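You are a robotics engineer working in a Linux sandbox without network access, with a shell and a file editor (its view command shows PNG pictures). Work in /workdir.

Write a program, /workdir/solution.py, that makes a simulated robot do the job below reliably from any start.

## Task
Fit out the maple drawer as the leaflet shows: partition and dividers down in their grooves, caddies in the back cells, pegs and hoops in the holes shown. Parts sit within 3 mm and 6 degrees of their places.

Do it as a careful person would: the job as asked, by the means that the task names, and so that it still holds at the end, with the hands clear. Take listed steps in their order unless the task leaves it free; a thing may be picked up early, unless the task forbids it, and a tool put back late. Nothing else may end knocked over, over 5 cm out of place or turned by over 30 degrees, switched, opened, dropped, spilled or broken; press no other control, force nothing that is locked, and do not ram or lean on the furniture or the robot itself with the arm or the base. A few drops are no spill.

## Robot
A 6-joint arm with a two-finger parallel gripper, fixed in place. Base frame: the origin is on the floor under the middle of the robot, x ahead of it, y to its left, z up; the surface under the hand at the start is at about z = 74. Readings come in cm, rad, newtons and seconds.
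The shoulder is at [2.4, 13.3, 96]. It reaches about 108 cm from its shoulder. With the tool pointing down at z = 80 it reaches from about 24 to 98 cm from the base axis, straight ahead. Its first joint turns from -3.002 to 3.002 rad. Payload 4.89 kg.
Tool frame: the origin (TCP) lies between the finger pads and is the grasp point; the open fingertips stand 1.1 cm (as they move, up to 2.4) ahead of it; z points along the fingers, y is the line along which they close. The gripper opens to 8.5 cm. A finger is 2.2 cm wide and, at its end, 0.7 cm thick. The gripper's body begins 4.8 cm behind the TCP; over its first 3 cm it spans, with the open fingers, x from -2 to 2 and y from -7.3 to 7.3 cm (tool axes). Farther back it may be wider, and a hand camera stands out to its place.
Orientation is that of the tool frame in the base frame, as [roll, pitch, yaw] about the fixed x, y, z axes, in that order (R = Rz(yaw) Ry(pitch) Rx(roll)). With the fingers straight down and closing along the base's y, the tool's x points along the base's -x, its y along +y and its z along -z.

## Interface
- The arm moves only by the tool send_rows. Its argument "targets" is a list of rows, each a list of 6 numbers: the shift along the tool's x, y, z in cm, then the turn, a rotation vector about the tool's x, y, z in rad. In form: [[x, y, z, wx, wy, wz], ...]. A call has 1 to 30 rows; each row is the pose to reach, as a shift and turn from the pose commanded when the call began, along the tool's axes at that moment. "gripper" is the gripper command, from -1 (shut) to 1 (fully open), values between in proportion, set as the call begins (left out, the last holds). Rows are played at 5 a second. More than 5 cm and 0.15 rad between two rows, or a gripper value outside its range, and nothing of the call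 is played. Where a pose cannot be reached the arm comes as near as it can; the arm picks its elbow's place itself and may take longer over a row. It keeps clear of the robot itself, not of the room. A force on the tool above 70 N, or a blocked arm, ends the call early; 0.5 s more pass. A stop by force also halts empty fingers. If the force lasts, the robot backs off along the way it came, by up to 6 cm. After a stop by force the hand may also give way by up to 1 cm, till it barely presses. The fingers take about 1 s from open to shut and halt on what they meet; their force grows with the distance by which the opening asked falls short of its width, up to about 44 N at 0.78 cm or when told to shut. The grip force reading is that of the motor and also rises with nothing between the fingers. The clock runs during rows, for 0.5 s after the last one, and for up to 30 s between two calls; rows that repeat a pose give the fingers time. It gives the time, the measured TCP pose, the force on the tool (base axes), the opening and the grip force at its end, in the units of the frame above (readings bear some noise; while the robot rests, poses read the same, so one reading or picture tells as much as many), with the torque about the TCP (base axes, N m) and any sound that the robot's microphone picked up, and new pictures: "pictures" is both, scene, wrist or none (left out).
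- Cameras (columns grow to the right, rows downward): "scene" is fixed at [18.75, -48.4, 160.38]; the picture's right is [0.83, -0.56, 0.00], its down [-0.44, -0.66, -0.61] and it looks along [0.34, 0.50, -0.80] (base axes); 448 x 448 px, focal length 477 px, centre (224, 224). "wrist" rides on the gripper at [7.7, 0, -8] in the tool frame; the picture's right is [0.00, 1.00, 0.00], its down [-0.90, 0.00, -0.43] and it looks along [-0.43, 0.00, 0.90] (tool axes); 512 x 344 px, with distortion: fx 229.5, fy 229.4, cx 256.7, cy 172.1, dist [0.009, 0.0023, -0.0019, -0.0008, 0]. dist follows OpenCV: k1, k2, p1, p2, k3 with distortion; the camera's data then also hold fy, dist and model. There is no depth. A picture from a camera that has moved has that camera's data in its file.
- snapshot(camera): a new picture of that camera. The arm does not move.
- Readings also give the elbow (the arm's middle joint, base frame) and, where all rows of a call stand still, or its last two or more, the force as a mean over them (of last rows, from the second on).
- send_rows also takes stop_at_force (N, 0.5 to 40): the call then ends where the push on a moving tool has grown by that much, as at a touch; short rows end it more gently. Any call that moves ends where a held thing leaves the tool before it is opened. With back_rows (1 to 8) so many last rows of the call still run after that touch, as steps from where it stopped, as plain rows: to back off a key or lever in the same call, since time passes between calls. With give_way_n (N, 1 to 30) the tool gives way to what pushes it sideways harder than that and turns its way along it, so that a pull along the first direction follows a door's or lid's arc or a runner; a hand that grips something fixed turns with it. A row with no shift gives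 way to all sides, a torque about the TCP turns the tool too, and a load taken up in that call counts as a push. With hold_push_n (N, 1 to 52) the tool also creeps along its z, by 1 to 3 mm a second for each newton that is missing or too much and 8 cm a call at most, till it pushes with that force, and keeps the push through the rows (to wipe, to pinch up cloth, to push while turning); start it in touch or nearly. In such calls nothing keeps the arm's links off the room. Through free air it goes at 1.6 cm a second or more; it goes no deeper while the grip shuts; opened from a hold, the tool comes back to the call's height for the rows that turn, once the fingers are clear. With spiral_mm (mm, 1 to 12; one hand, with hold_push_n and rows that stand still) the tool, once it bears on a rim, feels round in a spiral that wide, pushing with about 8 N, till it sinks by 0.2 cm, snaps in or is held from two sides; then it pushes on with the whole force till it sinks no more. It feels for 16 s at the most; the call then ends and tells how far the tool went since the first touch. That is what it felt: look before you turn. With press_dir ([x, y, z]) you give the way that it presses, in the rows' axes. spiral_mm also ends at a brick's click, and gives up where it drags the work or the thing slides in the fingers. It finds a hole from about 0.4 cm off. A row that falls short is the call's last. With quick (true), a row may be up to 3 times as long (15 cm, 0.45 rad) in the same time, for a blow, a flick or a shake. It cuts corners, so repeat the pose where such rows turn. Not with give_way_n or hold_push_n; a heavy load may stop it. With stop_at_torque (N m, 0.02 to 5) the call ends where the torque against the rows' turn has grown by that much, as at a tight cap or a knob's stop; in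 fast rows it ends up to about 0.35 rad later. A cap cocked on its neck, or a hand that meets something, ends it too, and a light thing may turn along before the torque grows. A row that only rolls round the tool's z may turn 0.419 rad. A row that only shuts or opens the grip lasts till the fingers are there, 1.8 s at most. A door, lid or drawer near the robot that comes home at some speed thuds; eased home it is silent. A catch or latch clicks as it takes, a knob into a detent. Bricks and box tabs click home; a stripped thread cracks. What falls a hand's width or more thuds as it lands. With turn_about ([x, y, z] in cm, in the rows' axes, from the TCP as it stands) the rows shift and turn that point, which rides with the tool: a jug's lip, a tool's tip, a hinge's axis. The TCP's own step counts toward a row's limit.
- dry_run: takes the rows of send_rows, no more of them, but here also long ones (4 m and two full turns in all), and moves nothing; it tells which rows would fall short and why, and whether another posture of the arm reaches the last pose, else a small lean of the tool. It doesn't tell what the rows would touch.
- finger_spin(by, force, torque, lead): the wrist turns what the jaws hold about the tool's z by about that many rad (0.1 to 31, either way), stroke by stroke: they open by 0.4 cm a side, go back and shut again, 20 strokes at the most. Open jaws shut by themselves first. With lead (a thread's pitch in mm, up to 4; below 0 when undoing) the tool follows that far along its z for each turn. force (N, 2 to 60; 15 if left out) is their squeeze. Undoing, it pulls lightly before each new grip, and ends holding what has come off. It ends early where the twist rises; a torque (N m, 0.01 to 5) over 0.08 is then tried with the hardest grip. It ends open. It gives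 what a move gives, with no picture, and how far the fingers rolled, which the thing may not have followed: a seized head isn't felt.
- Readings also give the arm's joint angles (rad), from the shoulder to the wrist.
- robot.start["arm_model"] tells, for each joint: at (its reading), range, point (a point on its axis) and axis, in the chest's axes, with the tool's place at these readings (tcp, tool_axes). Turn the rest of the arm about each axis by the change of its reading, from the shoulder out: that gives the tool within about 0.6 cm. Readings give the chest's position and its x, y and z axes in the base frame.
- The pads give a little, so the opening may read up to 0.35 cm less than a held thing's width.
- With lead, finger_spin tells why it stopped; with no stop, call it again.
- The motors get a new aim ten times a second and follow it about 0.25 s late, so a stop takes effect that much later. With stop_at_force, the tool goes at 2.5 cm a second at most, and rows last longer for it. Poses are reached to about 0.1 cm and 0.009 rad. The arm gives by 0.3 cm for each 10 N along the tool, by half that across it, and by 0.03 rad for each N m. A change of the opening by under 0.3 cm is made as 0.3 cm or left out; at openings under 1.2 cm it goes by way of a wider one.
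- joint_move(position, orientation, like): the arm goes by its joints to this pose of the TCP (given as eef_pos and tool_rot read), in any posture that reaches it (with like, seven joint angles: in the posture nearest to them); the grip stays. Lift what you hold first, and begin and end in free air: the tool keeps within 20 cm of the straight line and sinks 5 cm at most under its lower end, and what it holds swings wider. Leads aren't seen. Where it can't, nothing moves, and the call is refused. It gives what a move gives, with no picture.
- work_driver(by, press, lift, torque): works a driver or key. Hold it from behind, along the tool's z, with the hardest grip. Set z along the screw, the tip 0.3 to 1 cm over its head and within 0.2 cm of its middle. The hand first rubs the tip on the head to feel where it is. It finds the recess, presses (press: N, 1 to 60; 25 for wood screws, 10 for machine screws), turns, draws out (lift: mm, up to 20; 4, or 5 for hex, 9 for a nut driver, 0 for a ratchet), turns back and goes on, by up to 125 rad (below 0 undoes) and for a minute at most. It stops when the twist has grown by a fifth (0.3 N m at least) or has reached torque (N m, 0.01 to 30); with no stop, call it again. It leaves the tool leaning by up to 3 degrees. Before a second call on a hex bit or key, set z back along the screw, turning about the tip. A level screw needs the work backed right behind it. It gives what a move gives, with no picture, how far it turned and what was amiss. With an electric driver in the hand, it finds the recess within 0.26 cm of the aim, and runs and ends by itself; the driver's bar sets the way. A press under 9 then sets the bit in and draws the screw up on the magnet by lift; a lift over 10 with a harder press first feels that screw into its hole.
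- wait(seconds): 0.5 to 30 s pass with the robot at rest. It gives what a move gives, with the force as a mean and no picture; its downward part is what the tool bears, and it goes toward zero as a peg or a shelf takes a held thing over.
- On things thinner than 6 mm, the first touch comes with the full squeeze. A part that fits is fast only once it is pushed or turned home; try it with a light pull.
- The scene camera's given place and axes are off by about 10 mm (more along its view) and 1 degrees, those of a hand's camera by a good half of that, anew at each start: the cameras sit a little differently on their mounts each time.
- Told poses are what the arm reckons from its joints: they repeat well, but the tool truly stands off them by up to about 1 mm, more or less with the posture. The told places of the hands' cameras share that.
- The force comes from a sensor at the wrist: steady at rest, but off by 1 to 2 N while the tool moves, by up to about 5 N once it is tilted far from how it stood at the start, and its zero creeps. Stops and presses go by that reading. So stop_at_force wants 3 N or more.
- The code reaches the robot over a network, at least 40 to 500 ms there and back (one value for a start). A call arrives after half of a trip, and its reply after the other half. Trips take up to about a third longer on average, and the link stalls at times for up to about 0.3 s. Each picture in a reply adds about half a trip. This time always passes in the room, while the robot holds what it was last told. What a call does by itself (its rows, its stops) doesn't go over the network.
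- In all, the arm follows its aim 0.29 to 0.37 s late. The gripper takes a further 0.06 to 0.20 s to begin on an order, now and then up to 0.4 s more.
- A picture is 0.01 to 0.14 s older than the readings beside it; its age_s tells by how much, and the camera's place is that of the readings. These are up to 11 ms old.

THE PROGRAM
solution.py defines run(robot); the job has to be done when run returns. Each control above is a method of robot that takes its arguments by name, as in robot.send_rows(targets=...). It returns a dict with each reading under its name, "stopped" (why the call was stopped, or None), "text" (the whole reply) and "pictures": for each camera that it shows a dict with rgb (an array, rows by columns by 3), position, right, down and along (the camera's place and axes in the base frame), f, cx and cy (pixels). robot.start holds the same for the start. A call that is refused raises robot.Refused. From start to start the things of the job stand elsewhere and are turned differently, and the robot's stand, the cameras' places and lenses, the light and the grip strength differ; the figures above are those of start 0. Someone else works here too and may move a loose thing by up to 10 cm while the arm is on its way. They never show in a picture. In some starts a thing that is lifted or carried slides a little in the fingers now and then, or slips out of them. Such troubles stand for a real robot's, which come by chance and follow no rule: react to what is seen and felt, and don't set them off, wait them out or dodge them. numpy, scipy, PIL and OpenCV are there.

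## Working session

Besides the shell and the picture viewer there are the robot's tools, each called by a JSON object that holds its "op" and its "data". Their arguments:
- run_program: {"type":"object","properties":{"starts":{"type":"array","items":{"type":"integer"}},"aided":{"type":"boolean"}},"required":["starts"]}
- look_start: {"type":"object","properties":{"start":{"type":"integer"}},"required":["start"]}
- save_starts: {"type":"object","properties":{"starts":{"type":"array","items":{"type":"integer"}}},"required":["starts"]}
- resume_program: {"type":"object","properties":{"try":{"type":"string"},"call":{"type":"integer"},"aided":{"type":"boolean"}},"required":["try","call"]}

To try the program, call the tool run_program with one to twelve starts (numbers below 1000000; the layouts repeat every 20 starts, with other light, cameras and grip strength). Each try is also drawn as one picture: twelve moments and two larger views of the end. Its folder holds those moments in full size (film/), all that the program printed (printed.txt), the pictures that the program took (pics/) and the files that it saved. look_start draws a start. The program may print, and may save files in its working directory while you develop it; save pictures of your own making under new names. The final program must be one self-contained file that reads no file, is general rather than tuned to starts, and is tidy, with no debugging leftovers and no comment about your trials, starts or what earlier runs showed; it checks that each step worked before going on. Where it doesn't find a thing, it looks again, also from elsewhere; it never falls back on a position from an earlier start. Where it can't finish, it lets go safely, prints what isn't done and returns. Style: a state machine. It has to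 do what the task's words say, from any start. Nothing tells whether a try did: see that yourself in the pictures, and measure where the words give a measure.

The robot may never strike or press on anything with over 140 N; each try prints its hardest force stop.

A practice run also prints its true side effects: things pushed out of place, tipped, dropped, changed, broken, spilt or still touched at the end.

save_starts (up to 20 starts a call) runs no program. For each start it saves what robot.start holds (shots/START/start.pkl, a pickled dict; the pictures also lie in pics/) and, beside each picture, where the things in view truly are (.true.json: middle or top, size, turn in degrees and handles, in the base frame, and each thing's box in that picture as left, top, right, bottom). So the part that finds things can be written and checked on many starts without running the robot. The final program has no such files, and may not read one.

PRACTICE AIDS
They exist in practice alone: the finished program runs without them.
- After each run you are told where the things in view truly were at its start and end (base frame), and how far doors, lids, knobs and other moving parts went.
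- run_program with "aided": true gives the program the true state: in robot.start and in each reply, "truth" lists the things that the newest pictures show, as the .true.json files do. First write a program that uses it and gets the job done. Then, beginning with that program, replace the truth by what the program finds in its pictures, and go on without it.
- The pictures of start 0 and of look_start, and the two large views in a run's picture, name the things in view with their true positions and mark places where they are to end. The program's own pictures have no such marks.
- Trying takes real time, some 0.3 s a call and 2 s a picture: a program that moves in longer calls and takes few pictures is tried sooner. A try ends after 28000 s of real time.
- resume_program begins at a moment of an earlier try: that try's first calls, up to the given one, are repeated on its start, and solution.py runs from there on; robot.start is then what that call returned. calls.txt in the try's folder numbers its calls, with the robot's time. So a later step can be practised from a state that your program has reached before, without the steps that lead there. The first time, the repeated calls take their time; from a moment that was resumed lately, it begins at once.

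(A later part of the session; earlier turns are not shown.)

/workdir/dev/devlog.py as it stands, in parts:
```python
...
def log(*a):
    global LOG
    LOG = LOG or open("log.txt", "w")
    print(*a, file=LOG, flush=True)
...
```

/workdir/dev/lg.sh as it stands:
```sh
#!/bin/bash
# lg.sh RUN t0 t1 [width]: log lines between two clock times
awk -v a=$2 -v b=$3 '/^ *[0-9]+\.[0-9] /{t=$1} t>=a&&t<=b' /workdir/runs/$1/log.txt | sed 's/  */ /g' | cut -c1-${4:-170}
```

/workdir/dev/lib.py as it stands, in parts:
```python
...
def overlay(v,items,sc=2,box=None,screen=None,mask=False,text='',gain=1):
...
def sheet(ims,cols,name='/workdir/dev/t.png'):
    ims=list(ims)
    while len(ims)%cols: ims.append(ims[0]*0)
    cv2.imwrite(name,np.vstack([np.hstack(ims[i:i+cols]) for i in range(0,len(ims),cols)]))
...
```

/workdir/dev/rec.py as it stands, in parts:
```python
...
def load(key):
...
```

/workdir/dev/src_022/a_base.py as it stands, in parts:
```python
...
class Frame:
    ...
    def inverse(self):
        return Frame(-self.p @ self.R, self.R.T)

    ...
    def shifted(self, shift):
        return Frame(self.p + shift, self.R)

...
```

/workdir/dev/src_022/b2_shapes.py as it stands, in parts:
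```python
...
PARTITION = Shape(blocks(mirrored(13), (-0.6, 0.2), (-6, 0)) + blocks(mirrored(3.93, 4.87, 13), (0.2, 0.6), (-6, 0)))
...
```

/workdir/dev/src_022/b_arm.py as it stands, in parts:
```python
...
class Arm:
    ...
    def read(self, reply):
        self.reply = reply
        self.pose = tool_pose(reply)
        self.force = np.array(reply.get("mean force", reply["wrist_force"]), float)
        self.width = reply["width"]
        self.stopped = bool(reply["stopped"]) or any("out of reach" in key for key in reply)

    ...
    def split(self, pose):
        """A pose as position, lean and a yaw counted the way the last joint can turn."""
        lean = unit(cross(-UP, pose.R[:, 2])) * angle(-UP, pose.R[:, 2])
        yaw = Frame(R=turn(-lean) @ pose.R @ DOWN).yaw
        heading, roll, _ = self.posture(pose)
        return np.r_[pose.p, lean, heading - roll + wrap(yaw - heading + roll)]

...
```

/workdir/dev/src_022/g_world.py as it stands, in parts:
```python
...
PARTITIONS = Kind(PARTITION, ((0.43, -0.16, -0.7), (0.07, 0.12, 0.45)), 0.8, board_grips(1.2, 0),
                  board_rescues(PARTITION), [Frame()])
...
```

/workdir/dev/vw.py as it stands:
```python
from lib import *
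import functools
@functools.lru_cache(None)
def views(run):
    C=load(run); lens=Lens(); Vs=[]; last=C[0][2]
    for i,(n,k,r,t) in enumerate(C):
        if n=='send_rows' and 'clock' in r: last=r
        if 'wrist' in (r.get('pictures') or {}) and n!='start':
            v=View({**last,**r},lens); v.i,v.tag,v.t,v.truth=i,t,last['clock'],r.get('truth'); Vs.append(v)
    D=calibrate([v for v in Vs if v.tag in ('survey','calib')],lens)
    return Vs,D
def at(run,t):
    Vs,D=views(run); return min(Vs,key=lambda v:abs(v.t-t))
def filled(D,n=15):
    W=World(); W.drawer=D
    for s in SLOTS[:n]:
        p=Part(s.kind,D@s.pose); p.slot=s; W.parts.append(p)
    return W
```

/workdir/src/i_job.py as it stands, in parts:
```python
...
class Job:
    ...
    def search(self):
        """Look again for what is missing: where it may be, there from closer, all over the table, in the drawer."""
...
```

```bash
cd /workdir/dev; cat > st3.py <<'EOF'
import pickle,numpy as np,collections
rows=pickle.load(open('cache/st1.pkl','rb'))
n=collections.Counter()
for r in rows:
    if r['downs'] and r['grip']<0.4:
        d=[x for x in r['downs'] if x[0]==1]; n[r['name']]+=1
        sl=sum(h[1][2] for h in r['held'] if h[2][h[0]]>0.27); sx=sum(h[1][0] for h in r['held'])
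        pin=r['name'] in('peg','hoop')
        h=d[0][1]-0.85 if pin and d[0][1]>0.5 else d[-1][1]+0.05
        if (abs(sl)>0.45 or abs(sl+h)>0.3) and h<1.8: print(r['run'][:3]+r['run'][9:],int(r['t']),r['name'],'w',r.get('w'),'seen %.2f x %.2f true %.2f'%(sl,sx,sl+h),[(h[0],h[1][0],h[1][2],h[2]) for h in r['held']][:2],[x[1] for x in d])
print(n)
EOF
python st3.py | cut -c1-230
```

```text
01365 188 cross divider w 0.81 seen 0.00 x 0.00 true 0.40 [] [0.36, 0.35]
01575 164 cross divider w 0.79 seen 2.00 x 0.17 true 1.95 [(2, 0.17, 2.0, [0.5, 0.33, 0.83]), (0, -0.0, 0.0, [0.83, 0.79, 0.63])] [2.58, -0.1]
01576 126 partition w 1.21 seen 0.66 x -0.01 true 0.63 [(2, -0.01, 0.66, [0.25, 0.41, 0.72]), (0, 0.0, 0.0, [0.71, 0.44, 0.77])] [-0.08]
01576 385 caddy w 1.21 seen 0.80 x -0.05 true 0.80 [(2, -0.02, 0.8, [0.23, 0.44, 0.69, 0.68]), (0, -0.03, -0.0, [0.61, 0.62, 0.63, 0.63])] [-0.05]
01578 81 partition w 1.2 seen 0.48 x -0.01 true 0.39 [(2, -0.01, 0.48, [0.34, 0.48, 0.85]), (0, -0.0, 0.0, [0.86, 0.46, 0.79])] [-0.14]
01578 156 cross divider w 0.81 seen 0.00 x 0.20 true 0.90 [(0, 0.12, 0.0, [0.59, 0.31, 0.62]), (0, 0.08, -0.0, [0.56, 0.58, 0.58])] [3.02, 0.85]
01581 140 long divider w 0.8 seen 0.69 x -0.03 true 0.62 [(2, -0.05, 0.69, [0.29, 0.49, 0.81]), (0, 0.02, -0.0, [0.79, 0.79, 0.7])] [-0.12]
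01582 211 cross divider w 0.8 seen 0.00 x 0.05 true 0.44 [(0, -0.02, 0.0, [0.78, 0.44, 0.76]), (0, 0.07, 0.0, [0.77, 0.44, 0.76])] [0.39]
01585 108 long divider w 0.81 seen 0.00 x -0.01 true 0.75 [(0, 0.01, 0.0, [0.56, 0.41, 0.66]), (0, -0.02, 0.0, [0.57, 0.63, 0.66])] [0.7]
01586 112 long divider w 0.81 seen 1.96 x -0.05 true 1.74 [(2, -0.04, 1.96, [0.21, 0.34, 0.87]), (0, -0.01, -0.0, [0.87, 0.75, 0.82])] [-0.27]
01586 264 caddy w 1.19 seen 0.67 x -0.01 true 0.54 [(2, 0.0, 0.67, [0.28, 0.54, 0.74, 0.74]), (0, -0.01, -0.0, [0.67, 0.68, 0.67, 0.67])] [-0.18]
01586 295 caddy w 1.19 seen 0.00 x 0.13 true 0.51 [(1, 0.15, -0.0, [0.16, 0.55, 0.57, 0.69]), (0, -0.02, 0.0, [0.56, 0.37, 0.56, 0.62])] [0.46]
01586 502 peg w 1.97 seen 0.42 x -0.09 true 0.31 [(2, -0.11, 0.42, [0.41, 0.4, 0.71, 0.71]), (0, 0.02, 0.0, [0.6, 0.6, 0.6, 0.6])] [-0.16]
019125 336 cross divider w 0.79 seen 0.00 x 0.25 true 0.71 [(1, 0.17, 0.0, [0.59, 0.74, 0.64]), (0, 0.08, 0.0, [0.76, 0.78, 0.76])] [3.13, 0.66]
019125 676 hoop w 1.39 seen 0.55 x 0.00 true 0.42 [(0, 0.01, 0.0, [0.63, 0.68, 0.75]), (2, -0.03, 0.55, [0.52, 0.57, 0.62])] [-0.18]
019128 228 caddy w 1.2 seen 0.70 x -0.07 true 0.65 [(2, -0.06, 0.7, [0.21, 0.41, 0.58]), (0, -0.01, -0.0, [0.58, 0.58, 0.59])] [-0.1]
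019129 226 cross divider w 0.79 seen 1.27 x 0.20 true 1.93 [(2, 0.1, 0.7, [0.52, 0.43, 0.68]), (2, 0.11, 0.57, [0.62, 0.43, 0.85])] [0.61]
019129 463 peg w 2.01 seen 0.00 x 0.00 true -0.45 [(0, -0.05, -0.0, [0.73, 0.65, 0.73]), (0, 0.05, 0.0, [0.63, 0.65, 0.65])] [-0.5]
019131 109 long divider w 0.8 seen 2.11 x -0.06 true 1.98 [(2, -0.06, 2.11, [0.25, 0.39, 0.82]), (0, 0.0, 0.0, [0.83, 0.84, 0.82])] [-0.18]
019133 299 caddy w 1.19 seen 0.37 x -0.06 true 0.41 [(2, 0.0, 0.37, [0.57, 0.59, 0.76]), (0, -0.06, -0.0, [0.55, 0.56, 0.56])] [-0.01]
019135 174 cross divider w 0.81 seen 1.91 x 0.39 true 2.26 [(0, 0.08, -0.0, [0.65, 0.34, 0.52]), (2, 0.14, 1.91, [0.52, 0.61, 0.82])] [0.3]
020136 895 peg w 2.01 seen 0.00 x 0.25 true 1.00 [(0, -0.0, 0.0, [0.61, 0.62, 0.66]), (2, 0.2, 2.52, [0.07, 0.07, 0.19])] [1.85, 1.77, 1.78, 1.77]
020137 647 hoop w 1.44 seen 0.47 x 0.03 true 0.39 [(2, 0.03, 0.47, [0.41, 0.47, 0.56]), (0, -0.0, -0.0, [0.62, 0.7, 0.61])] [0.77, 0.67, 0.29, -0.08]
020139 135 long divider w 0.8 seen 0.00 x 0.01 true 0.60 [(0, -0.0, 0.0, [0.73, 0.51, 0.74]), (0, 0.01, 0.0, [0.7, 0.47, 0.71])] [0.55]
020139 224 caddy w 1.2 seen 0.47 x -0.04 true 0.32 [(2, -0.04, 0.47, [0.29, 0.54, 0.68]), (0, -0.0, 0.0, [0.61, 0.61, 0.62])] [-0.2]
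020140 257 caddy w 1.19 seen 0.81 x -0.06 true 0.65 [(0, -0.01, -0.01, [0.66, 0.67, 0.67]), (2, -0.03, 0.83, [0.22, 0.45, 0.66])] [-0.21]
020141 92 partition w 1.18 seen 2.05 x -0.01 true 1.96 [(2, -0.01, 2.05, [0.29, 0.36, 0.8]), (0, -0.0, 0.0, [0.73, 0.45, 0.68])] [-0.14]
021142 197 cross divider w 0.8 seen 0.60 x -0.05 true 0.14 [(2, -0.05, 0.6, [0.49, 0.84, 0.85]), (0, -0.0, -0.0, [0.84, 0.81, 0.74])] [2.08, -0.51]
021142 2180 cross divider w 0.8 seen 0.19 x 0.04 true 1.28 [(2, 0.04, 0.19, [0.47, 0.41, 0.56]), (0, -0.0, -0.0, [0.88, 0.54, 0.69])] [1.04]
021145 193 cross divider w 0.81 seen 0.60 x 0.07 true 0.17 [(0, -0.0, 0.0, [0.53, 0.5, 0.52]), (2, 0.1, 0.39, [0.51, 0.81, 0.84])] [-0.48]
021146 227 cross divider w 0.81 seen 0.61 x 0.03 true 0.15 [(2, 0.02, 0.61, [0.44, 0.55, 0.8]), (0, 0.01, -0.0, [0.8, 0.57, 0.77])] [-0.51]
021146 719 hoop w 1.44 seen 0.25 x -0.24 true 0.49 [(0, 0.01, 0.0, [0.63, 0.64, 0.61]), (2, -0.25, 0.25, [0.3, 0.35, 0.41])] [1.09, 1.01, 0.5, 0.47]
021146 1295 hoop w 1.41 seen 0.01 x -0.06 true 0.33 [(0, 0.04, 0.01, [0.67, 0.67, 0.63, 0.67]), (0, -0.08, -0.02, [0.5, 0.41, 0.48, 0.5])] [1.17, 0.99, -0.53]
021146 1454 hoop w 1.47 seen 0.00 x 0.00 true 0.99 [(0, -0.0, -0.0, [0.33, 0.31, 0.33]), (0, -0.0, -0.0, [0.26, 0.33, 0.33])] [1.84, 1.81, 0.67, 0.62]
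021148 363 hoop w 1.45 seen 0.62 x 0.01 true 0.50 [(2, 0.01, 0.62, [0.5, 0.33, 0.68]), (0, 0.0, -0.0, [0.54, 0.59, 0.56])] [0.73, -0.17]
021148 609 hoop w 1.48 seen -0.02 x -0.08 true -0.32 [(0, -0.12, 0.02, [0.41, 0.35, 0.31, 0.41]), (0, 0.01, 0.01, [0.48, 0.23, 0.44, 0.48])] [-0.35]
021148 724 hoop w 1.45 seen 0.50 x -0.07 true 0.49 [(2, -0.08, 0.5, [0.47, 0.48, 0.65]), (0, 0.0, -0.0, [0.66, 0.42, 0.51])] [0.84, 0.84, 0.26]
022152 219 cross divider w 0.8 seen 2.10 x 0.12 true 2.01 [(2, 0.12, 2.1, [0.32, 0.36, 0.79]), (0, 0.0, 0.0, [0.78, 0.78, 0.8])] [-0.14]
022153 277 cross divider w 0.8 seen 0.76 x 0.19 true 0.40 [(0, 0.0, 0.0, [0.8, 0.6, 0.82]), (2, 0.12, 0.56, [0.5, 0.59, 0.81])] [1.89, -0.41]
022157 354 caddy w 1.21 seen 0.45 x -0.03 true 0.49 [(2, -0.02, 0.45, [0.22, 0.49, 0.65]), (0, -0.01, -0.0, [0.58, 0.59, 0.58])] [-0.01]
022160 150 long divider w 0.8 seen 2.02 x -0.01 true 1.90 [(2, -0.01, 2.02, [0.17, 0.3, 0.84]), (0, -0.0, -0.0, [0.84, 0.9, 0.76])] [-0.17]
022160 253 cross divider w 0.8 seen 0.00 x -0.01 true 0.70 [(0, -0.01, 0.0, [0.83, 0.65, 0.81]), (0, 0.0, 0.0, [0.83, 0.66, 0.82])] [0.65]
Counter({'hoop': 185, 'peg': 181, 'caddy': 157, 'long divider': 133, 'cross divider': 129, 'partition': 68})
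```

```bash
cd /workdir/dev; export OMP_NUM_THREADS=1 OPENBLAS_NUM_THREADS=1; cat rec.py; cat > st4.py <<'EOF'
import re,glob,pickle,numpy as np
from rec import load
out=[]
for d in sorted(glob.glob('/workdir/runs/019_*')+glob.glob('/workdir/runs/02[0-2]_*')):
    run=d.split('/')[-1]
    try: C=load(run)
    except Exception as e: print(run,e); continue
    S=[(k,r,t) for n,k,r,t in C if n=='send_rows' and 'clock' in r]
    L=open(d+'/log.txt').read().split('\n'); seen=set()
    for i,l in enumerate(L):
        m=re.match(r' *(\d+\.\d) insert ([a-z ]*?) ?\[',l)
        if not m or not L[i+1].startswith('   down'): continue
        t=float(m.group(1)); h=float(L[i+1].split()[1]); e=np.array([float(x) for x in re.search(r'\[([^\]]*)\]',L[i+1]).group(1).split()])
        js=[j for j,(k,r,tag) in enumerate(S) if r['clock']>t+0.06 and tag=='insert']
        j=next(j for j in js if 'stop_at_force' in S[j][0])
        tgt=np.array(S[j][1]['eef_pos'][:2])-e
        out.append(dict(run=run,t=t,name=m.group(2),h=h,e=e,pre=np.array(S[js[0]][1]['eef_pos'][:2])-tgt,hov=np.array(S[js[0]-1][1]['eef_pos'][:2])-tgt,first=j-js[0]==1,tgt=tgt))
pickle.dump(out,open('cache/st4.pkl','wb'))
EOF
python st4.py; cat > st5.py <<'EOF'
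import pickle,numpy as np
np.set_printoptions(precision=3,suppress=True,linewidth=200)
O=pickle.load(open('cache/st4.pkl','rb'))
for name,lim in (('partition',4),('long divider',4),('cross divider',4),('cross divider',1.5),('hoop',.28),('peg',.28)):
    R=[o for o in O if o['name']==name and o['first']]
    for lab,Q in (('ok',[o for o in R if o['h']<lim]),('caught',[o for o in R if o['h']>=lim])):
        f=lambda k:'%s %s+-%s'%(k,np.mean([o[k] for o in Q],0),np.std([o[k] for o in Q],0))
        print(name,lim,lab,len(Q),f('hov'),f('pre'),f('e'))
EOF
python st5.py
```

```text
import pickle,glob,os
def load(key):
    run=key if os.path.isdir(key) else sorted(glob.glob(f'/workdir/runs/*{key}*'))[-1]
    if os.path.exists(run+'/calls.pkl'): return pickle.load(open(run+'/calls.pkl','rb'))
    out=[]
    for name in sorted(glob.glob(run+'/calls*.pks')):
        f=open(name,'rb')
        while True:
            try: out.append(pickle.load(f))
            except Exception: break
    return out
partition 4 ok 33 hov [ 0.01 -0.01]+-[0.028 0.033] pre [ 0.007 -0.008]+-[0.028 0.03 ] e [0.028 0.002]+-[0.036 0.026]
partition 4 caught 5 hov [-0.004 -0.008]+-[0.039 0.032] pre [-0.004 -0.022]+-[0.024 0.054] e [-0.   -0.01]+-[0.039 0.034]
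long divider 4 ok 71 hov [0.028 0.005]+-[0.046 0.044] pre [0.007 0.002]+-[0.033 0.03 ] e [0.03  0.004]+-[0.04  0.022]
long divider 4 caught 4 hov [ 0.027 -0.007]+-[0.013 0.066] pre [0.015 0.01 ]+-[0.025 0.024] e [0.033 0.   ]+-[0.031 0.023]
cross divider 4 ok 68 hov [ 0.007 -0.006]+-[0.08  0.046] pre [0.01 0.  ]+-[0.052 0.035] e [ 0.031 -0.005]+-[0.046 0.027]
cross divider 4 caught 7 hov [ 0.021 -0.097]+-[0.041 0.082] pre [ 0.003 -0.026]+-[0.024 0.03 ] e [ 0.027 -0.019]+-[0.031 0.034]
cross divider 1.5 ok 47 hov [ 0.014 -0.004]+-[0.092 0.05 ] pre [ 0.015 -0.003]+-[0.057 0.037] e [ 0.031 -0.001]+-[0.052 0.027]
cross divider 1.5 caught 28 hov [-0.001 -0.032]+-[0.041 0.063] pre [-0.001 -0.002]+-[0.036 0.033] e [ 0.03  -0.015]+-[0.03  0.027]
hoop 0.28 ok 95 hov [ 0.002 -0.005]+-[0.042 0.037] pre [-0.003 -0.006]+-[0.034 0.032] e [ 0.027 -0.012]+-[0.032 0.026]
hoop 0.28 caught 57 hov [ 0.008 -0.013]+-[0.056 0.062] pre [ 0.011 -0.002]+-[0.034 0.038] e [ 0.027 -0.011]+-[0.032 0.033]
peg 0.28 ok 102 hov [-0.001  0.004]+-[0.048 0.044] pre [0.005 0.002]+-[0.038 0.03 ] e [ 0.02  -0.006]+-[0.034 0.027]
peg 0.28 caught 42 hov [-0.002 -0.   ]+-[0.055 0.044] pre [-0.     0.005]+-[0.036 0.04 ] e [0.004 0.005]+-[0.041 0.032]
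```

```bash
cd /workdir; head -30 runs/022_start161/log.txt | grep -i "mount\|calib" ; grep mount runs/022_*/log.txt | cut -c1-140; F='track board\|track leaflet\|chose'; dev/lg.sh 022_start161 276 520 150 | grep -v "$F" | grep "down\|held\|centre\|rim\|search\|sits" | head -70
```

```text
  mount [-0.63 -0.23 -0.01 -0.    0.   -0.  ] drawer [53.42  5.04 76.22] -0.0008431557683175839
runs/022_start150/log.txt:  mount [ 0.28 -0.18  1.07  0.   -0.01 -0.01] drawer [58.5  -0.08 76.22] -0.0019954893714989198
runs/022_start151/log.txt:  mount [-0.66 -0.13 -1.78 -0.    0.01 -0.01] drawer [62.59 -5.42 76.22] -0.007027184658828897
runs/022_start152/log.txt:  mount [ 0.56 -0.28  0.22  0.   -0.    0.  ] drawer [61.74 10.66 76.22] 0.020680554246002618
runs/022_start153/log.txt:  mount [ 0.28 -0.08  0.17 -0.   -0.   -0.01] drawer [66.31  0.   76.22] -0.04030710369570842
runs/022_start154/log.txt:  mount [-0.22  0.27  0.32  0.    0.01  0.  ] drawer [63.88  4.75 76.22] 0.04418165951186332
runs/022_start155/log.txt:  mount [-0.35  0.51 -0.03 -0.   -0.    0.  ] drawer [63.63 10.12 76.22] 0.06677168081544994
runs/022_start156/log.txt:  mount [-0.38  0.08 -0.67 -0.    0.01 -0.02] drawer [58.32 -5.21 76.22] -0.03928315724296083
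runs/022_start157/log.txt:  mount [-0.19  0.78  0.74 -0.    0.    0.  ] drawer [54.89 -0.21 76.22] -0.01837508582761835
runs/022_start158/log.txt:  mount [-0.38  0.15  0.06 -0.01  0.   -0.01] drawer [73.57 -4.98 76.22] 0.0009937932220099755
runs/022_start159/log.txt:  mount [ 0.18 -0.32  0.32  0.   -0.01  0.01] drawer [52.35  0.35 76.22] -0.0032511860079647995
runs/022_start160/log.txt:  mount [-0.08  0.36  0.33  0.    0.    0.02] drawer [53.47  5.02 76.22] -0.0006520809039890822
runs/022_start161/log.txt:  mount [-0.63 -0.23 -0.01 -0.    0.   -0.  ] drawer [53.42  5.04 76.22] -0.0008431557683175839
 down 2.73 [-0.01 -0.09] [-0.6 -1.3 -1.1] [0.07, -0.13, 0.07] stopped in row 9: the force on the tool changed by
 searched 2.51 [-0.03 -0.09] [ 0.4 -3.4 -0.5] [0.08, -0.07, 0.09] 
 down -0.18 [-0.05 -0.09] [ 0.2 -0.8 -0.5] [0.06, 0.04, 0.04] stopped in row 8: the force on the tool changed by
 291.8 centre partition [53.35 14.68 81.08] w 1.19
 centre -0.11
 centre -0.01
 sits partition sup 0.78 col 0.74 [ 0.03 -0.06 0.13]
 held long 0.55 [ 0. 0.07 0. -0.14] 0.46 [-0.17 0.08 0. 0.1 ] *0.78 [-0.07 0.08 0.18 0.19] err [0. 0. 0.]
 held long *0.63 [-0.01 -0.02 -0.01 0.44] 0.64 [-0. -0.02 -0.01 0.37] 0.62 [-0.06 -0.02 0.04 -0.36] err [0. 0. 0.]
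 down -0.19 [0.09 0.01] [-0.2 -0.8 1.4] [0.11, -0.09, 0.0] stopped in row 16: the force on the tool changed b
 322.5 centre long divider [53.53 21.5 80.81] w 0.8
 centre 0.03
 sits long sup 0.89 col 0.47 [ 0.05 -0. -0.03]
 held long *0.56 [0.01 0.04 0.01 0.19] 0.42 [-0.17 0.04 0. 0.65] 0.65 [-0.09 0.05 0.21 -0.25] err [0. 0. 0.]
 held long *0.55 [-0. 0.04 0. 0.4 ] 0.43 [-0.69 0.04 -0.01 -0.29] 0.60 [-0.08 0.05 0.17 0.27] err [0. 0. 0.]
 down -0.07 [0.01 0.03] [-0.5 -0.7 1.7] [0.1, -0.22, 0.01] stopped in row 16: the force on the tool changed b
 349.9 centre long divider [53.43 27.93 80.73] w 0.8
 centre 0.03
 sits long sup 0.87 col 0.60 [ 0.03 0.01 -0.01]
 held cross 0.44 [-0. 0.08 -0. 0.42] 0.48 [ 0.29 0.08 -0. 0.46] *0.75 [0.11 0.09 0.18 0.39] err [0. 0. 0.]
 held cross 0.48 [-0. -0.01 -0. 0.4 ] 0.56 [ 0.27 -0.01 -0. 0.38] *0.79 [ 0.14 -0. 0.16 0.3 ] err [0. 0. 0.]
 down 5.69 [ 0.01 -0.02] [-0.8 -0.5 -0.5] [0.07, -0.12, 0.01] stopped in row 4: the force on the tool changed by
 on rim -0.24 [-0.73 -0.26 5.11] 
 held cross *0.78 [ 0.01 -0.02 -0. 0.52] 0.82 [-0.28 -0.02 -0. 0.46] 0.81 [ 0.03 -0.01 0.15 0.25] err [0. 0. 0.]
 held cross 0.42 [ 0. 0.05 -0. 0.48] 0.75 [-0.29 0.05 -0. 0.45] *0.77 [0.08 0.06 0.12 0.47] err [0. 0. 0.]
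 down 5.72 [0.02 0. ] [-1.3 -0.7 -0.6] [0.1, -0.18, 0.0] stopped in row 3: the force on the tool changed by
 on rim -0.26 [-1.22 -0.12 5.3 ] 
 held cross *0.69 [-0.01 -0.03 -0. 0.1 ] 0.77 [-0.4 -0.03 -0. 0.28] 0.77 [ 0. -0.03 0.15 0.22] err [0. 0. 0.]
 held cross *0.72 [ 0. -0.03 -0. 0.29] 0.80 [-0.42 -0.03 -0. 0.19] 0.80 [ 0.02 -0.02 0.15 0.04] err [0. 0. 0.]
 down 5.87 [0.01 0.08] [-0.7 -0.7 -0.6] [0.09, -0.11, 0.01] stopped in row 2: the force on the tool changed by
 on rim -0.11 [-1.95 -1.13 5.17] 
 held cross 0.40 [-0. 0.01 -0. 0.23] *0.77 [-0.35 0.01 -0. 0.27] 0.41 [0. 0.02 0.13 0.28] err [0. 0. 0.]
 held cross *0.73 [ 0.01 0. -0. 0.27] 0.39 [ 0.3 0. -0. 0.04] 0.73 [0.03 0.01 0.14 0.16] err [0. 0. 0.]
 held cross 0.47 [ 0. 0.07 -0. 0.38] 0.47 [ 0.29 0.07 -0. 0.29] *0.76 [0.05 0.08 0.18 0.39] err [0. 0. 0.]
 held cross *0.77 [-0. -0.01 -0. 0.3 ] 0.75 [ 0.17 -0.01 -0. 0.18] 0.76 [-0.02 0. 0.17 0.09] err [0. 0. 0.]
 down 5.16 [0.05 0.03] [-0.8 -0.3 -0.4] [0.03, -0.16, 0.02] stopped in row 4: the force on the tool changed by
 on rim -0.10 [-1. -0.62 5.5 ] 
 held cross *0.82 [-0.01 -0. -0. 0.23] 0.52 [-0.31 -0. -0. 0.32] 0.83 [-0.01 0.01 0.15 0.15] err [0. 0. 0.]
 held cross 0.66 [-0. 0.02 -0. 0.29] 0.48 [ 0.57 0.02 -0. 0.2 ] *0.77 [-0.02 0.03 0.14 0.18] err [0. 0. 0.]
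 down -0.37 [-0. 0.02] [-0.8 -1.2 0.7] [0.23, -0.11, 0.06] stopped in row 14: the force on the tool changed b
```

```bash
cd /workdir/dev; cat > st6.py <<'EOF'
import pickle,numpy as np,collections
rows=pickle.load(open('cache/st1.pkl','rb'))
by=collections.defaultdict(list)
for r in rows:
    if r['downs'] and r['grip']<0.4 and r['held'] and r['run'][:3]>='019':
        r['y']=sum(h[1][1] for h in r['held']); by[r['run']].append(r)
K=('partition','long divider','cross divider','caddy','hoop','peg')
dev=collections.defaultdict(list); M=[]
for run,R in by.items():
    m=np.median([r['y'] for r in R]); M.append(m)
    for r in R: r['m']=m; dev[r['name']].append(r['y']-m)
    if run[:3]=='022': print(run,'%.2f'%m,' | '.join(' '.join('%.2f%s'%(r['y'],'!'*(r['downs'][0][1]>(0.28 if k in('hoop','peg') else 3.5))) for r in R if r['name']==k) for k in K))
print('between',np.mean(M),np.std(M))
for k in K:
    print(k,'%.3f+-%.3f'%(np.mean(dev[k]),np.std(dev[k])))
    Q=[r for R in by.values() for r in R if r['name']==k and all(h[0]==0 for h in r['held'])]
    c=np.array([r['downs'][0][1]>(0.28 if k in('hoop','peg') else 3.5) for r in Q])
    for lab,v in (('|y|',np.abs([r['y'] for r in Q])),('|y-m|',np.abs([r['y']-r['m'] for r in Q])),('|m|',np.abs([r['m'] for r in Q]))):
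        print('   ',lab,[(int(c[(v>=a)&(v<b)].sum()),int(((v>=a)&(v<b)).sum())) for a,b in ((0,.025),(.025,.055),(.055,.085),(.085,1))])
EOF
python st6.py
```

```text
022_start150 0.02 0.04 | 0.04 0.01 | 0.04 | 0.01 0.02 0.05 | -0.02! -0.01 -0.04! | 0.04 0.01! 0.04 0.00
022_start151 0.04 -0.11! | -0.04 -0.02 | 0.06 0.05 | 0.04 0.04 -0.04 | 0.02! 0.07 0.09 0.07 0.07 0.10 0.08 | -0.03 -0.01! 0.02 0.00
022_start152 0.00 0.07! | 0.04 0.03 | -0.07 0.01 | -0.05 -0.01 -0.05 | 0.05 -0.02! -0.09! | 0.03 0.00 0.03 -0.01
022_start153 0.06 0.10 | 0.07 0.06 | 0.06 -0.03 | 0.03 0.07 0.06 | 0.05 -0.01! -0.03 | 0.03! 0.06! 0.12 0.06! 0.07
022_start154 0.01 0.03 | -0.01 0.03 | 0.00 0.02 | 0.09 0.04 0.03 | 0.00 0.00 0.00 | 0.03 -0.06 -0.04 0.01
022_start155 0.01 0.01 | 0.01 |  |  |  | 
022_start156 0.02 -0.03! | 0.00 0.00! | 0.01 | 0.05 0.05 0.05 | 0.07! -0.04! 0.08! | 0.05 0.03 0.01 0.01
022_start157 0.03 0.05 | 0.05 0.05 | 0.03 0.04 | -0.02 -0.02 | -0.04 -0.03! -0.05 | -0.01 0.05 0.03 0.05!
022_start158 0.04 0.03 | 0.06 0.02 | 0.00 0.00 | 0.06 0.04 | 0.01! 0.01! 0.09 | 0.04! 0.04! 0.04 0.00!
022_start159 0.02 0.05 | 0.07 0.04 | 0.03! 0.02 | 0.01 0.05 0.05 | -0.04 -0.06 0.00 | 0.01! 0.01 0.02 0.00
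022_start160 0.06 0.09 | 0.12 0.07 | 0.06 0.09 | 0.09 0.06 0.08 | 0.03! 0.01 0.06 | 0.02 0.05 0.03
022_start161 0.07 -0.07! -0.05! | 0.06 0.08 | 0.09! 0.07! 0.09 | 0.07 0.07 0.07 | -0.03 0.11! -0.02 | 0.08 0.07 0.09 0.08
between 0.01855263157894737 0.022328524792081132
partition -0.002+-0.048
    |y| [(0, 12), (2, 12), (2, 9), (1, 3)]
    |y-m| [(0, 18), (2, 15), (1, 1), (2, 2)]
    |m| [(2, 24), (0, 7), (3, 5), (0, 0)]
long divider -0.003+-0.028
    |y| [(2, 26), (1, 20), (0, 5), (0, 1)]
    |y-m| [(3, 40), (0, 8), (0, 4), (0, 0)]
    |m| [(2, 35), (1, 12), (0, 5), (0, 0)]
cross divider 0.008+-0.032
    |y| [(1, 16), (2, 17), (0, 6), (0, 2)]
    |y-m| [(2, 26), (1, 12), (0, 3), (0, 0)]
    |m| [(2, 25), (1, 13), (0, 3), (0, 0)]
caddy 0.002+-0.031
    |y| [(0, 32), (0, 37), (0, 12), (0, 5)]
    |y-m| [(0, 49), (0, 30), (0, 6), (0, 1)]
    |m| [(0, 56), (0, 19), (0, 11), (0, 0)]
hoop -0.008+-0.054
    |y| [(8, 35), (9, 31), (5, 26), (8, 20)]
    |y-m| [(10, 42), (7, 29), (6, 20), (7, 21)]
    |m| [(19, 71), (7, 28), (4, 13), (0, 0)]
peg -0.006+-0.029
    |y| [(6, 46), (7, 39), (1, 7), (0, 2)]
    |y-m| [(6, 58), (6, 27), (2, 9), (0, 0)]
    |m| [(9, 61), (5, 24), (0, 9), (0, 0)]
```

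```bash
cd /workdir/dev; export OMP_NUM_THREADS=1 OPENBLAS_NUM_THREADS=1; cat ../src/d_fit.py; cat > x1.py <<'EOF'
from vw import *
ims=[]
for run,t,k in (('022_start161',97,0),('022_start151',92,0)):
    Vs,D=views(run); v=[v for v in Vs if v.tag=='align'][1]; print(v.t)
    g=PARTITIONS.grips
    for tool in [x.tool for x in g[:2]]:
        p=v.tool@tool.inverse()
        if p.R[0,0]>0: break
    p=p.shifted(v.tool.R@[0,0.05,0])
    ims+=[overlay(v,[],sc=4,box=(196,120,128,110),gain=2.5),overlay(v,[(PARTITION,p)],sc=4,box=(196,120,128,110),gain=2.5)]
    ims+=[overlay(v,[],sc=4,box=(196,0,128,110),gain=2.5),overlay(v,[(PARTITION,p)],sc=4,box=(196,0,128,110),gain=2.5)]
sheet(ims,4)
EOF
python x1.py
```

```text
def edge_strength(view, slopes, nx, ny):
    """How fast the colour changes along a normal, and how much that looks like an edge across it."""
    crossing = norm(slopes[..., :3] * nx + slopes[..., 3:6] * ny)
    running = norm(slopes[..., :3] * ny - slopes[..., 3:6] * nx)
    return crossing, np.maximum(crossing - 1.5 * running - view.grain, 0) / slopes[..., 6]


def edge_profile(view, pixels, normals, reach):
    """The edge strength at half-pixel steps along each point's normal."""
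    steps = np.arange(-reach, reach + 0.1, 0.5)
    slopes = sample(view.slopes, pixels[:, None] + steps[:, None] * normals[:, None])
    return steps, *edge_strength(view, slopes, normals[:, :1, None], normals[:, 1:, None])


def seen_outline(view, shape, pose, screen):
    """The outline points that the view shows, in the shape's frame, with their pixels and normals."""
    eye = view.camera.p
    points, directions = shape.outline(pose.local(eye))
    world = pose(points)
    pixels = view.project(world)
    along = view.project(pose(points + 0.05 * directions)) - pixels
    keep = view.shows(pixels) & (view.camera.local(world)[:, 2] > 3)
    keep &= norm(along) > 0.012 * view.focal[0] / norm(world - eye)
    keep[keep] = screen.first_hit(eye, world[keep]) >= 1
    return points[keep], pixels[keep], unit(along[keep])[:, ::-1] * [1, -1]


def edge_hits(views, shape, pose, screen, flatness=0.0):
    """For each outline point, from 0 to 1: how well it lies on an edge. With a flatness, only where it runs across."""
    hits = []
    for view in views:
        _, pixels, normals = seen_outline(view, shape, pose, screen)
        flat = np.abs(normals[:, 1]) >= flatness
        steps, crossing, strength = edge_profile(view, pixels[flat], normals[flat], 2.0)
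        peak = crossing.argmax(1)
        hits += list(np.minimum(strength[np.arange(len(peak)), peak] / 0.04, 1) * (np.abs(steps[peak]) < 1.2))
    return np.array(hits)


def edge_support(views, shape, pose, screen=Solid()):
    """The share of a shape's outline that lies on edges of the pictures."""
    hits = edge_hits(views, shape, pose, screen)
    return hits.sum() / max(len(hits), 25)


def fit_edges(views, shape, pose, spread, reaches=(6, 3, 2), screen=Solid(), swivel=np.zeros(6)):
    """Move a shape till its outline lies on the pictures' edges.

    `spread` is how far it is likely to be from the given pose, along and about its own axes.
    `swivel` is a further shift and turn in one that it may well have made.
    """
    expected, stiffness = pose, np.linalg.inv(np.diag(np.maximum(spread, 1e-4) ** 2) + np.outer(swivel, swivel))
    for reach in reaches:
        slopes, offsets, weights = [np.zeros((0, 6))], [[]], [[]]
        for view in views:
            points, pixels, normals = seen_outline(view, shape, pose, screen)
            steps, crossing, strength = edge_profile(view, pixels, normals, reach + 0.5)
            before, here, after = crossing[:, :-2], crossing[:, 1:-1], crossing[:, 2:]
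            merit = np.sqrt(strength[:, 1:-1]) * ((here > before) & (here >= after))
            merit *= np.exp(-0.7 * (steps[1:-1] / reach) ** 2)
            best = np.arange(len(points)), merit.argmax(1)
            fraction = (before - after)[best] / np.minimum((before - 2 * here + after)[best], -1e-6)
            offsets.append(steps[1:-1][best[1]] + 0.25 * np.clip(fraction, -1, 1))
            weights.append(np.minimum(merit[best] ** 2 / 0.06, 1))
            slopes.append(np.stack([((view.project(pose.nudged(step)(points)) - pixels) * normals).sum(1) / 1e-3
                                    for step in 1e-3 * np.eye(6)], 1))
        slopes, offsets, weights = map(np.concatenate, (slopes, offsets, weights))
        step, pull = np.zeros(6), pose.step_to(expected)
        for scale in np.geomspace(reach, max(0.5, reach / 4), 6):
            trust = weights / (1 + ((offsets - slopes @ step) / scale) ** 2) ** 2
            weighted = slopes.T * trust
            step = np.linalg.solve(weighted @ slopes + stiffness, weighted @ offsets + stiffness @ pull)
        pose = pose.nudged(step)
    return pose

100.1
94.7
```

View /workdir/dev/t.png

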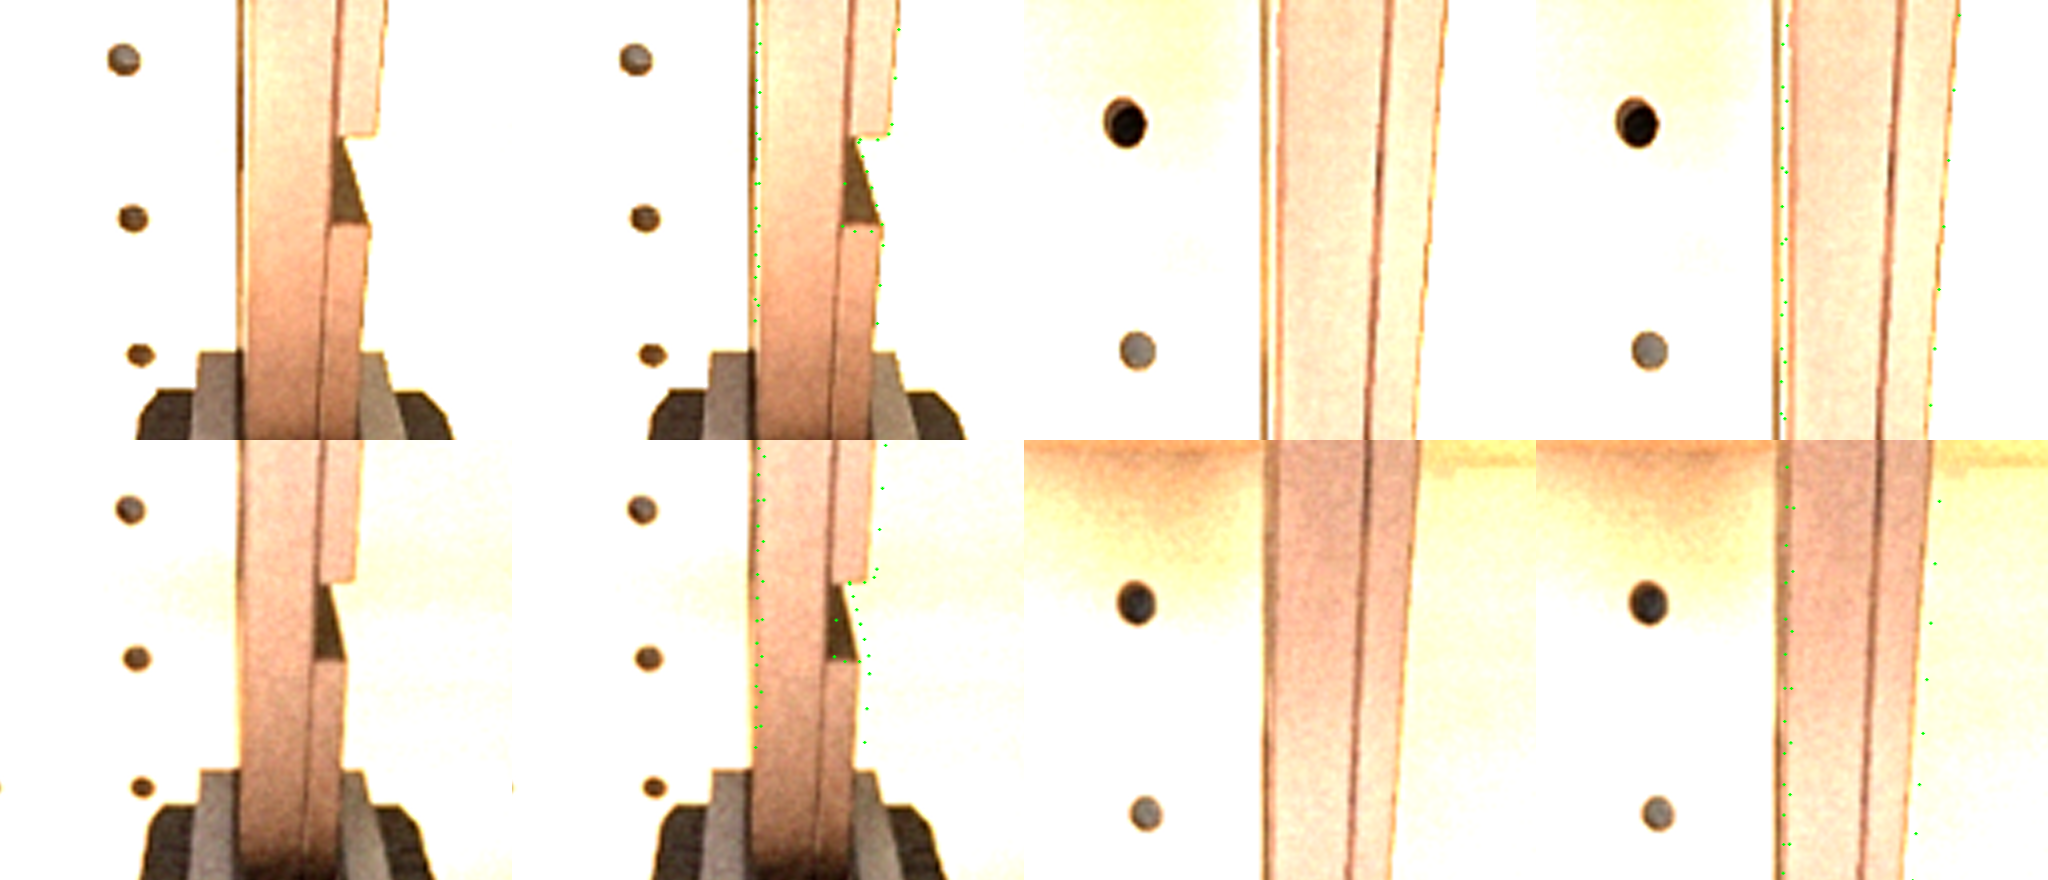

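```bash
cd /workdir/dev; cat > st7.py <<'EOF'
import re,glob,collections,numpy as np
S=collections.defaultdict(list)
for f in sorted(glob.glob('/workdir/runs/019_*/log.txt')+glob.glob('/workdir/runs/02*/log.txt')):
    run=f.split('/')[-2]; L=open(f).read().split('\n')
    for i,l in enumerate(L):
        m=re.match(r' *(\d+\.\d) (\w+) ',l)
        if m: st=m.group(2); t=m.group(1)
        m=re.match(r'   sits (\w+) sup (\S+) col (\S+)',l)
        if m and st in('release','inspect'):
            o=re.match(r' +or sup (\S+) \[([^\]]*)\]',L[i+1])
            S[m.group(1),st].append((float(m.group(2)),float(m.group(3)),run[:3]+run[9:],t)+((float(o.group(1)),[float(x) for x in o.group(2).split()][:3]) if o else ()))
for k,v in sorted(S.items()):
    print(k,len(v),'sup pct',np.percentile([x[0] for x in v],[2,10,50]).round(2),'col',np.percentile([x[1] for x in v],[2,10,50]).round(2))
    if k[0] in('hoop','peg') or k[1]=='inspect':
        for x in sorted(v,key=lambda x:x[0]+0.2*x[1])[:9 if k[0] in('hoop','peg') else 2]: print('    ',x)
        if k[1]=='inspect': print('    far:',[x for x in v if len(x)>4 and abs(x[5][2])>0.25][:6])
EOF
python st7.py | cut -c1-400
```

```text
('caddy', 'inspect') 101 sup pct [0.33 0.42 0.49] col [-0.46 -0.14  0.37]
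     (0.36, -0.46, '020136', '2017.0', 0.38, [0.18, 0.0, -0.08])
     (0.31, -0.12, '021142', '3298.2', 0.54, [-0.05, 0.37, 0.51])
    far: [(0.45, 0.38, '019130', '652.5', 0.46, [0.03, 0.06, 0.52]), (0.48, 0.35, '019131', '669.0', 0.51, [-0.07, 0.07, 0.27]), (0.44, 0.44, '019132', '557.4', 0.39, [-0.09, -0.03, 0.33]), (0.44, 0.4, '019132', '557.4', 0.47, [-0.13, -0.0, 0.3]), (0.46, -0.28, '020137', '1478.7', 0.41, [0.17, 0.03, 0.36]), (0.43, 0.39, '021142', '3298.2', 0.34, [0.18, 0.02, 0.39])]
('caddy', 'release') 109 sup pct [0.47 0.49 0.57] col [-0.08  0.33  0.6 ]
('cross', 'inspect') 66 sup pct [0.73 0.76 0.81] col [-0.05  0.08  0.34]
     (0.79, -0.16, '019128', '554.2', 0.8, [0.06, -0.0, -0.02])
     (0.79, -0.05, '019128', '554.2', 0.79, [-0.05, -0.0, -0.03])
    far: []
('cross', 'release') 77 sup pct [0.82 0.85 0.88] col [-0.5   0.2   0.63]
('hoop', 'inspect') 91 sup pct [0.53 0.57 0.65] col [0.08 0.78 0.93]
     (0.34, -0.71, '022156', '942.4', 0.41, [-0.33, -0.08, 0.67])
     (0.62, 0.09, '020136', '2017.0', 0.63, [0.02, -0.03, 0.03])
     (0.51, 0.97, '019124', '520.0', 0.51, [-0.02, 0.01, 0.0])
     (0.54, 0.85, '019125', '861.5', 0.56, [-0.0, 0.01, -0.02])
     (0.6, 0.61, '019133', '505.7', 0.6, [0.01, 0.0, -0.01])
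     (0.56, 0.81, '019128', '554.2', 0.56, [-0.02, 0.0, -0.02])
     (0.57, 0.78, '019128', '554.2', 0.57, [-0.02, -0.0, -0.0])
     (0.72, 0.03, '020136', '2017.0', 0.73, [-0.01, 0.0, 0.01])
     (0.68, 0.23, '020137', '1478.7', 0.68, [-0.01, 0.02, 0.02])
    far: [(0.34, -0.71, '022156', '942.4', 0.41, [-0.33, -0.08, 0.67])]
('hoop', 'release') 118 sup pct [0.15 0.45 0.6 ] col [-0.98  0.29  0.87]
     (0.13, -0.91, '021148', '629.0')
     (0.17, -0.94, '021143', '663.6')
     (0.19, -1.0, '021146', '768.2')
     (0.2, -1.0, '021146', '845.7')
     (0.21, -1.0, '021146', '1129.2')
     (0.11, -0.19, '021146', '1338.6')
     (0.14, -0.2, '021147', '665.4')
     (0.21, -0.24, '021146', '904.3')
     (0.29, 0.0, '021146', '1490.8')
('long', 'inspect') 63 sup pct [0.79 0.8  0.85] col [0.26 0.51 0.73]
     (0.78, 0.51, '021143', '1522.8', 0.81, [-0.0, 0.01, -0.03])
     (0.85, 0.2, '022153', '997.4', 0.86, [-0.02, 0.01, -0.0])
    far: []
('long', 'release') 75 sup pct [0.84 0.85 0.89] col [0.06 0.41 0.66]
('partition', 'inspect') 33 sup pct [0.69 0.69 0.71] col [0.57 0.59 0.75]
     (0.69, 0.56, '019124', '520.0', 0.68, [0.0, -0.0, -0.0])
     (0.69, 0.6, '019129', '720.8', 0.72, [-0.07, -0.0, 0.0])
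    far: []
('partition', 'release') 37 sup pct [0.71 0.74 0.79] col [0.28 0.38 0.62]
('peg', 'inspect') 125 sup pct [0.66 0.69 0.79] col [-0.07  0.21  0.56]
     (0.58, 0.14, '020136', '2017.0', 0.54, [-0.02, -0.06, 0.13])
     (0.69, -0.29, '020137', '1478.7', 0.69, [-0.01, -0.01, 0.03])
     (0.7, -0.06, '019133', '505.7', 0.67, [0.01, -0.01, 0.12])
     (0.67, 0.21, '022156', '942.4', 0.68, [0.02, 0.03, 0.08])
     (0.69, 0.12, '022152', '515.3', 0.69, [-0.02, -0.03, 0.05])
     (0.7, 0.12, '020140', '1241.5', 0.71, [-0.0, 0.01, -0.03])
     (0.64, 0.46, '020139', '1199.0', 0.55, [-0.02, 0.05, 0.62])
     (0.7, 0.17, '020140', '1241.5', 0.7, [0.01, -0.02, -0.0])
     (0.7, 0.22, '019125', '861.5', 0.68, [0.05, 0.06, 0.05])
    far: [(0.64, 0.46, '020139', '1199.0', 0.55, [-0.02, 0.05, 0.62]), (0.67, 0.44, '022150', '704.4', 0.6, [0.04, 0.14, 0.35]), (0.68, 0.45, '022153', '997.4', 0.59, [0.03, -0.06, 0.39])]
('peg', 'release') 128 sup pct [0.6  0.72 0.8 ] col [-0.39  0.06  0.66]
     (0.23, -0.67, '022153', '753.6')
     (0.15, 0.5, '022151', '505.9')
     (0.62, 0.12, '019128', '523.2')
     (0.75, -0.48, '020137', '1434.8')
     (0.68, 0.09, '020136', '2012.0')
     (0.79, -0.38, '019133', '475.2')
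     (0.72, 0.01, '020137', '1474.3')
     (0.82, -0.4, '021145', '689.4')
     (0.78, -0.19, '020137', '1312.6')
```

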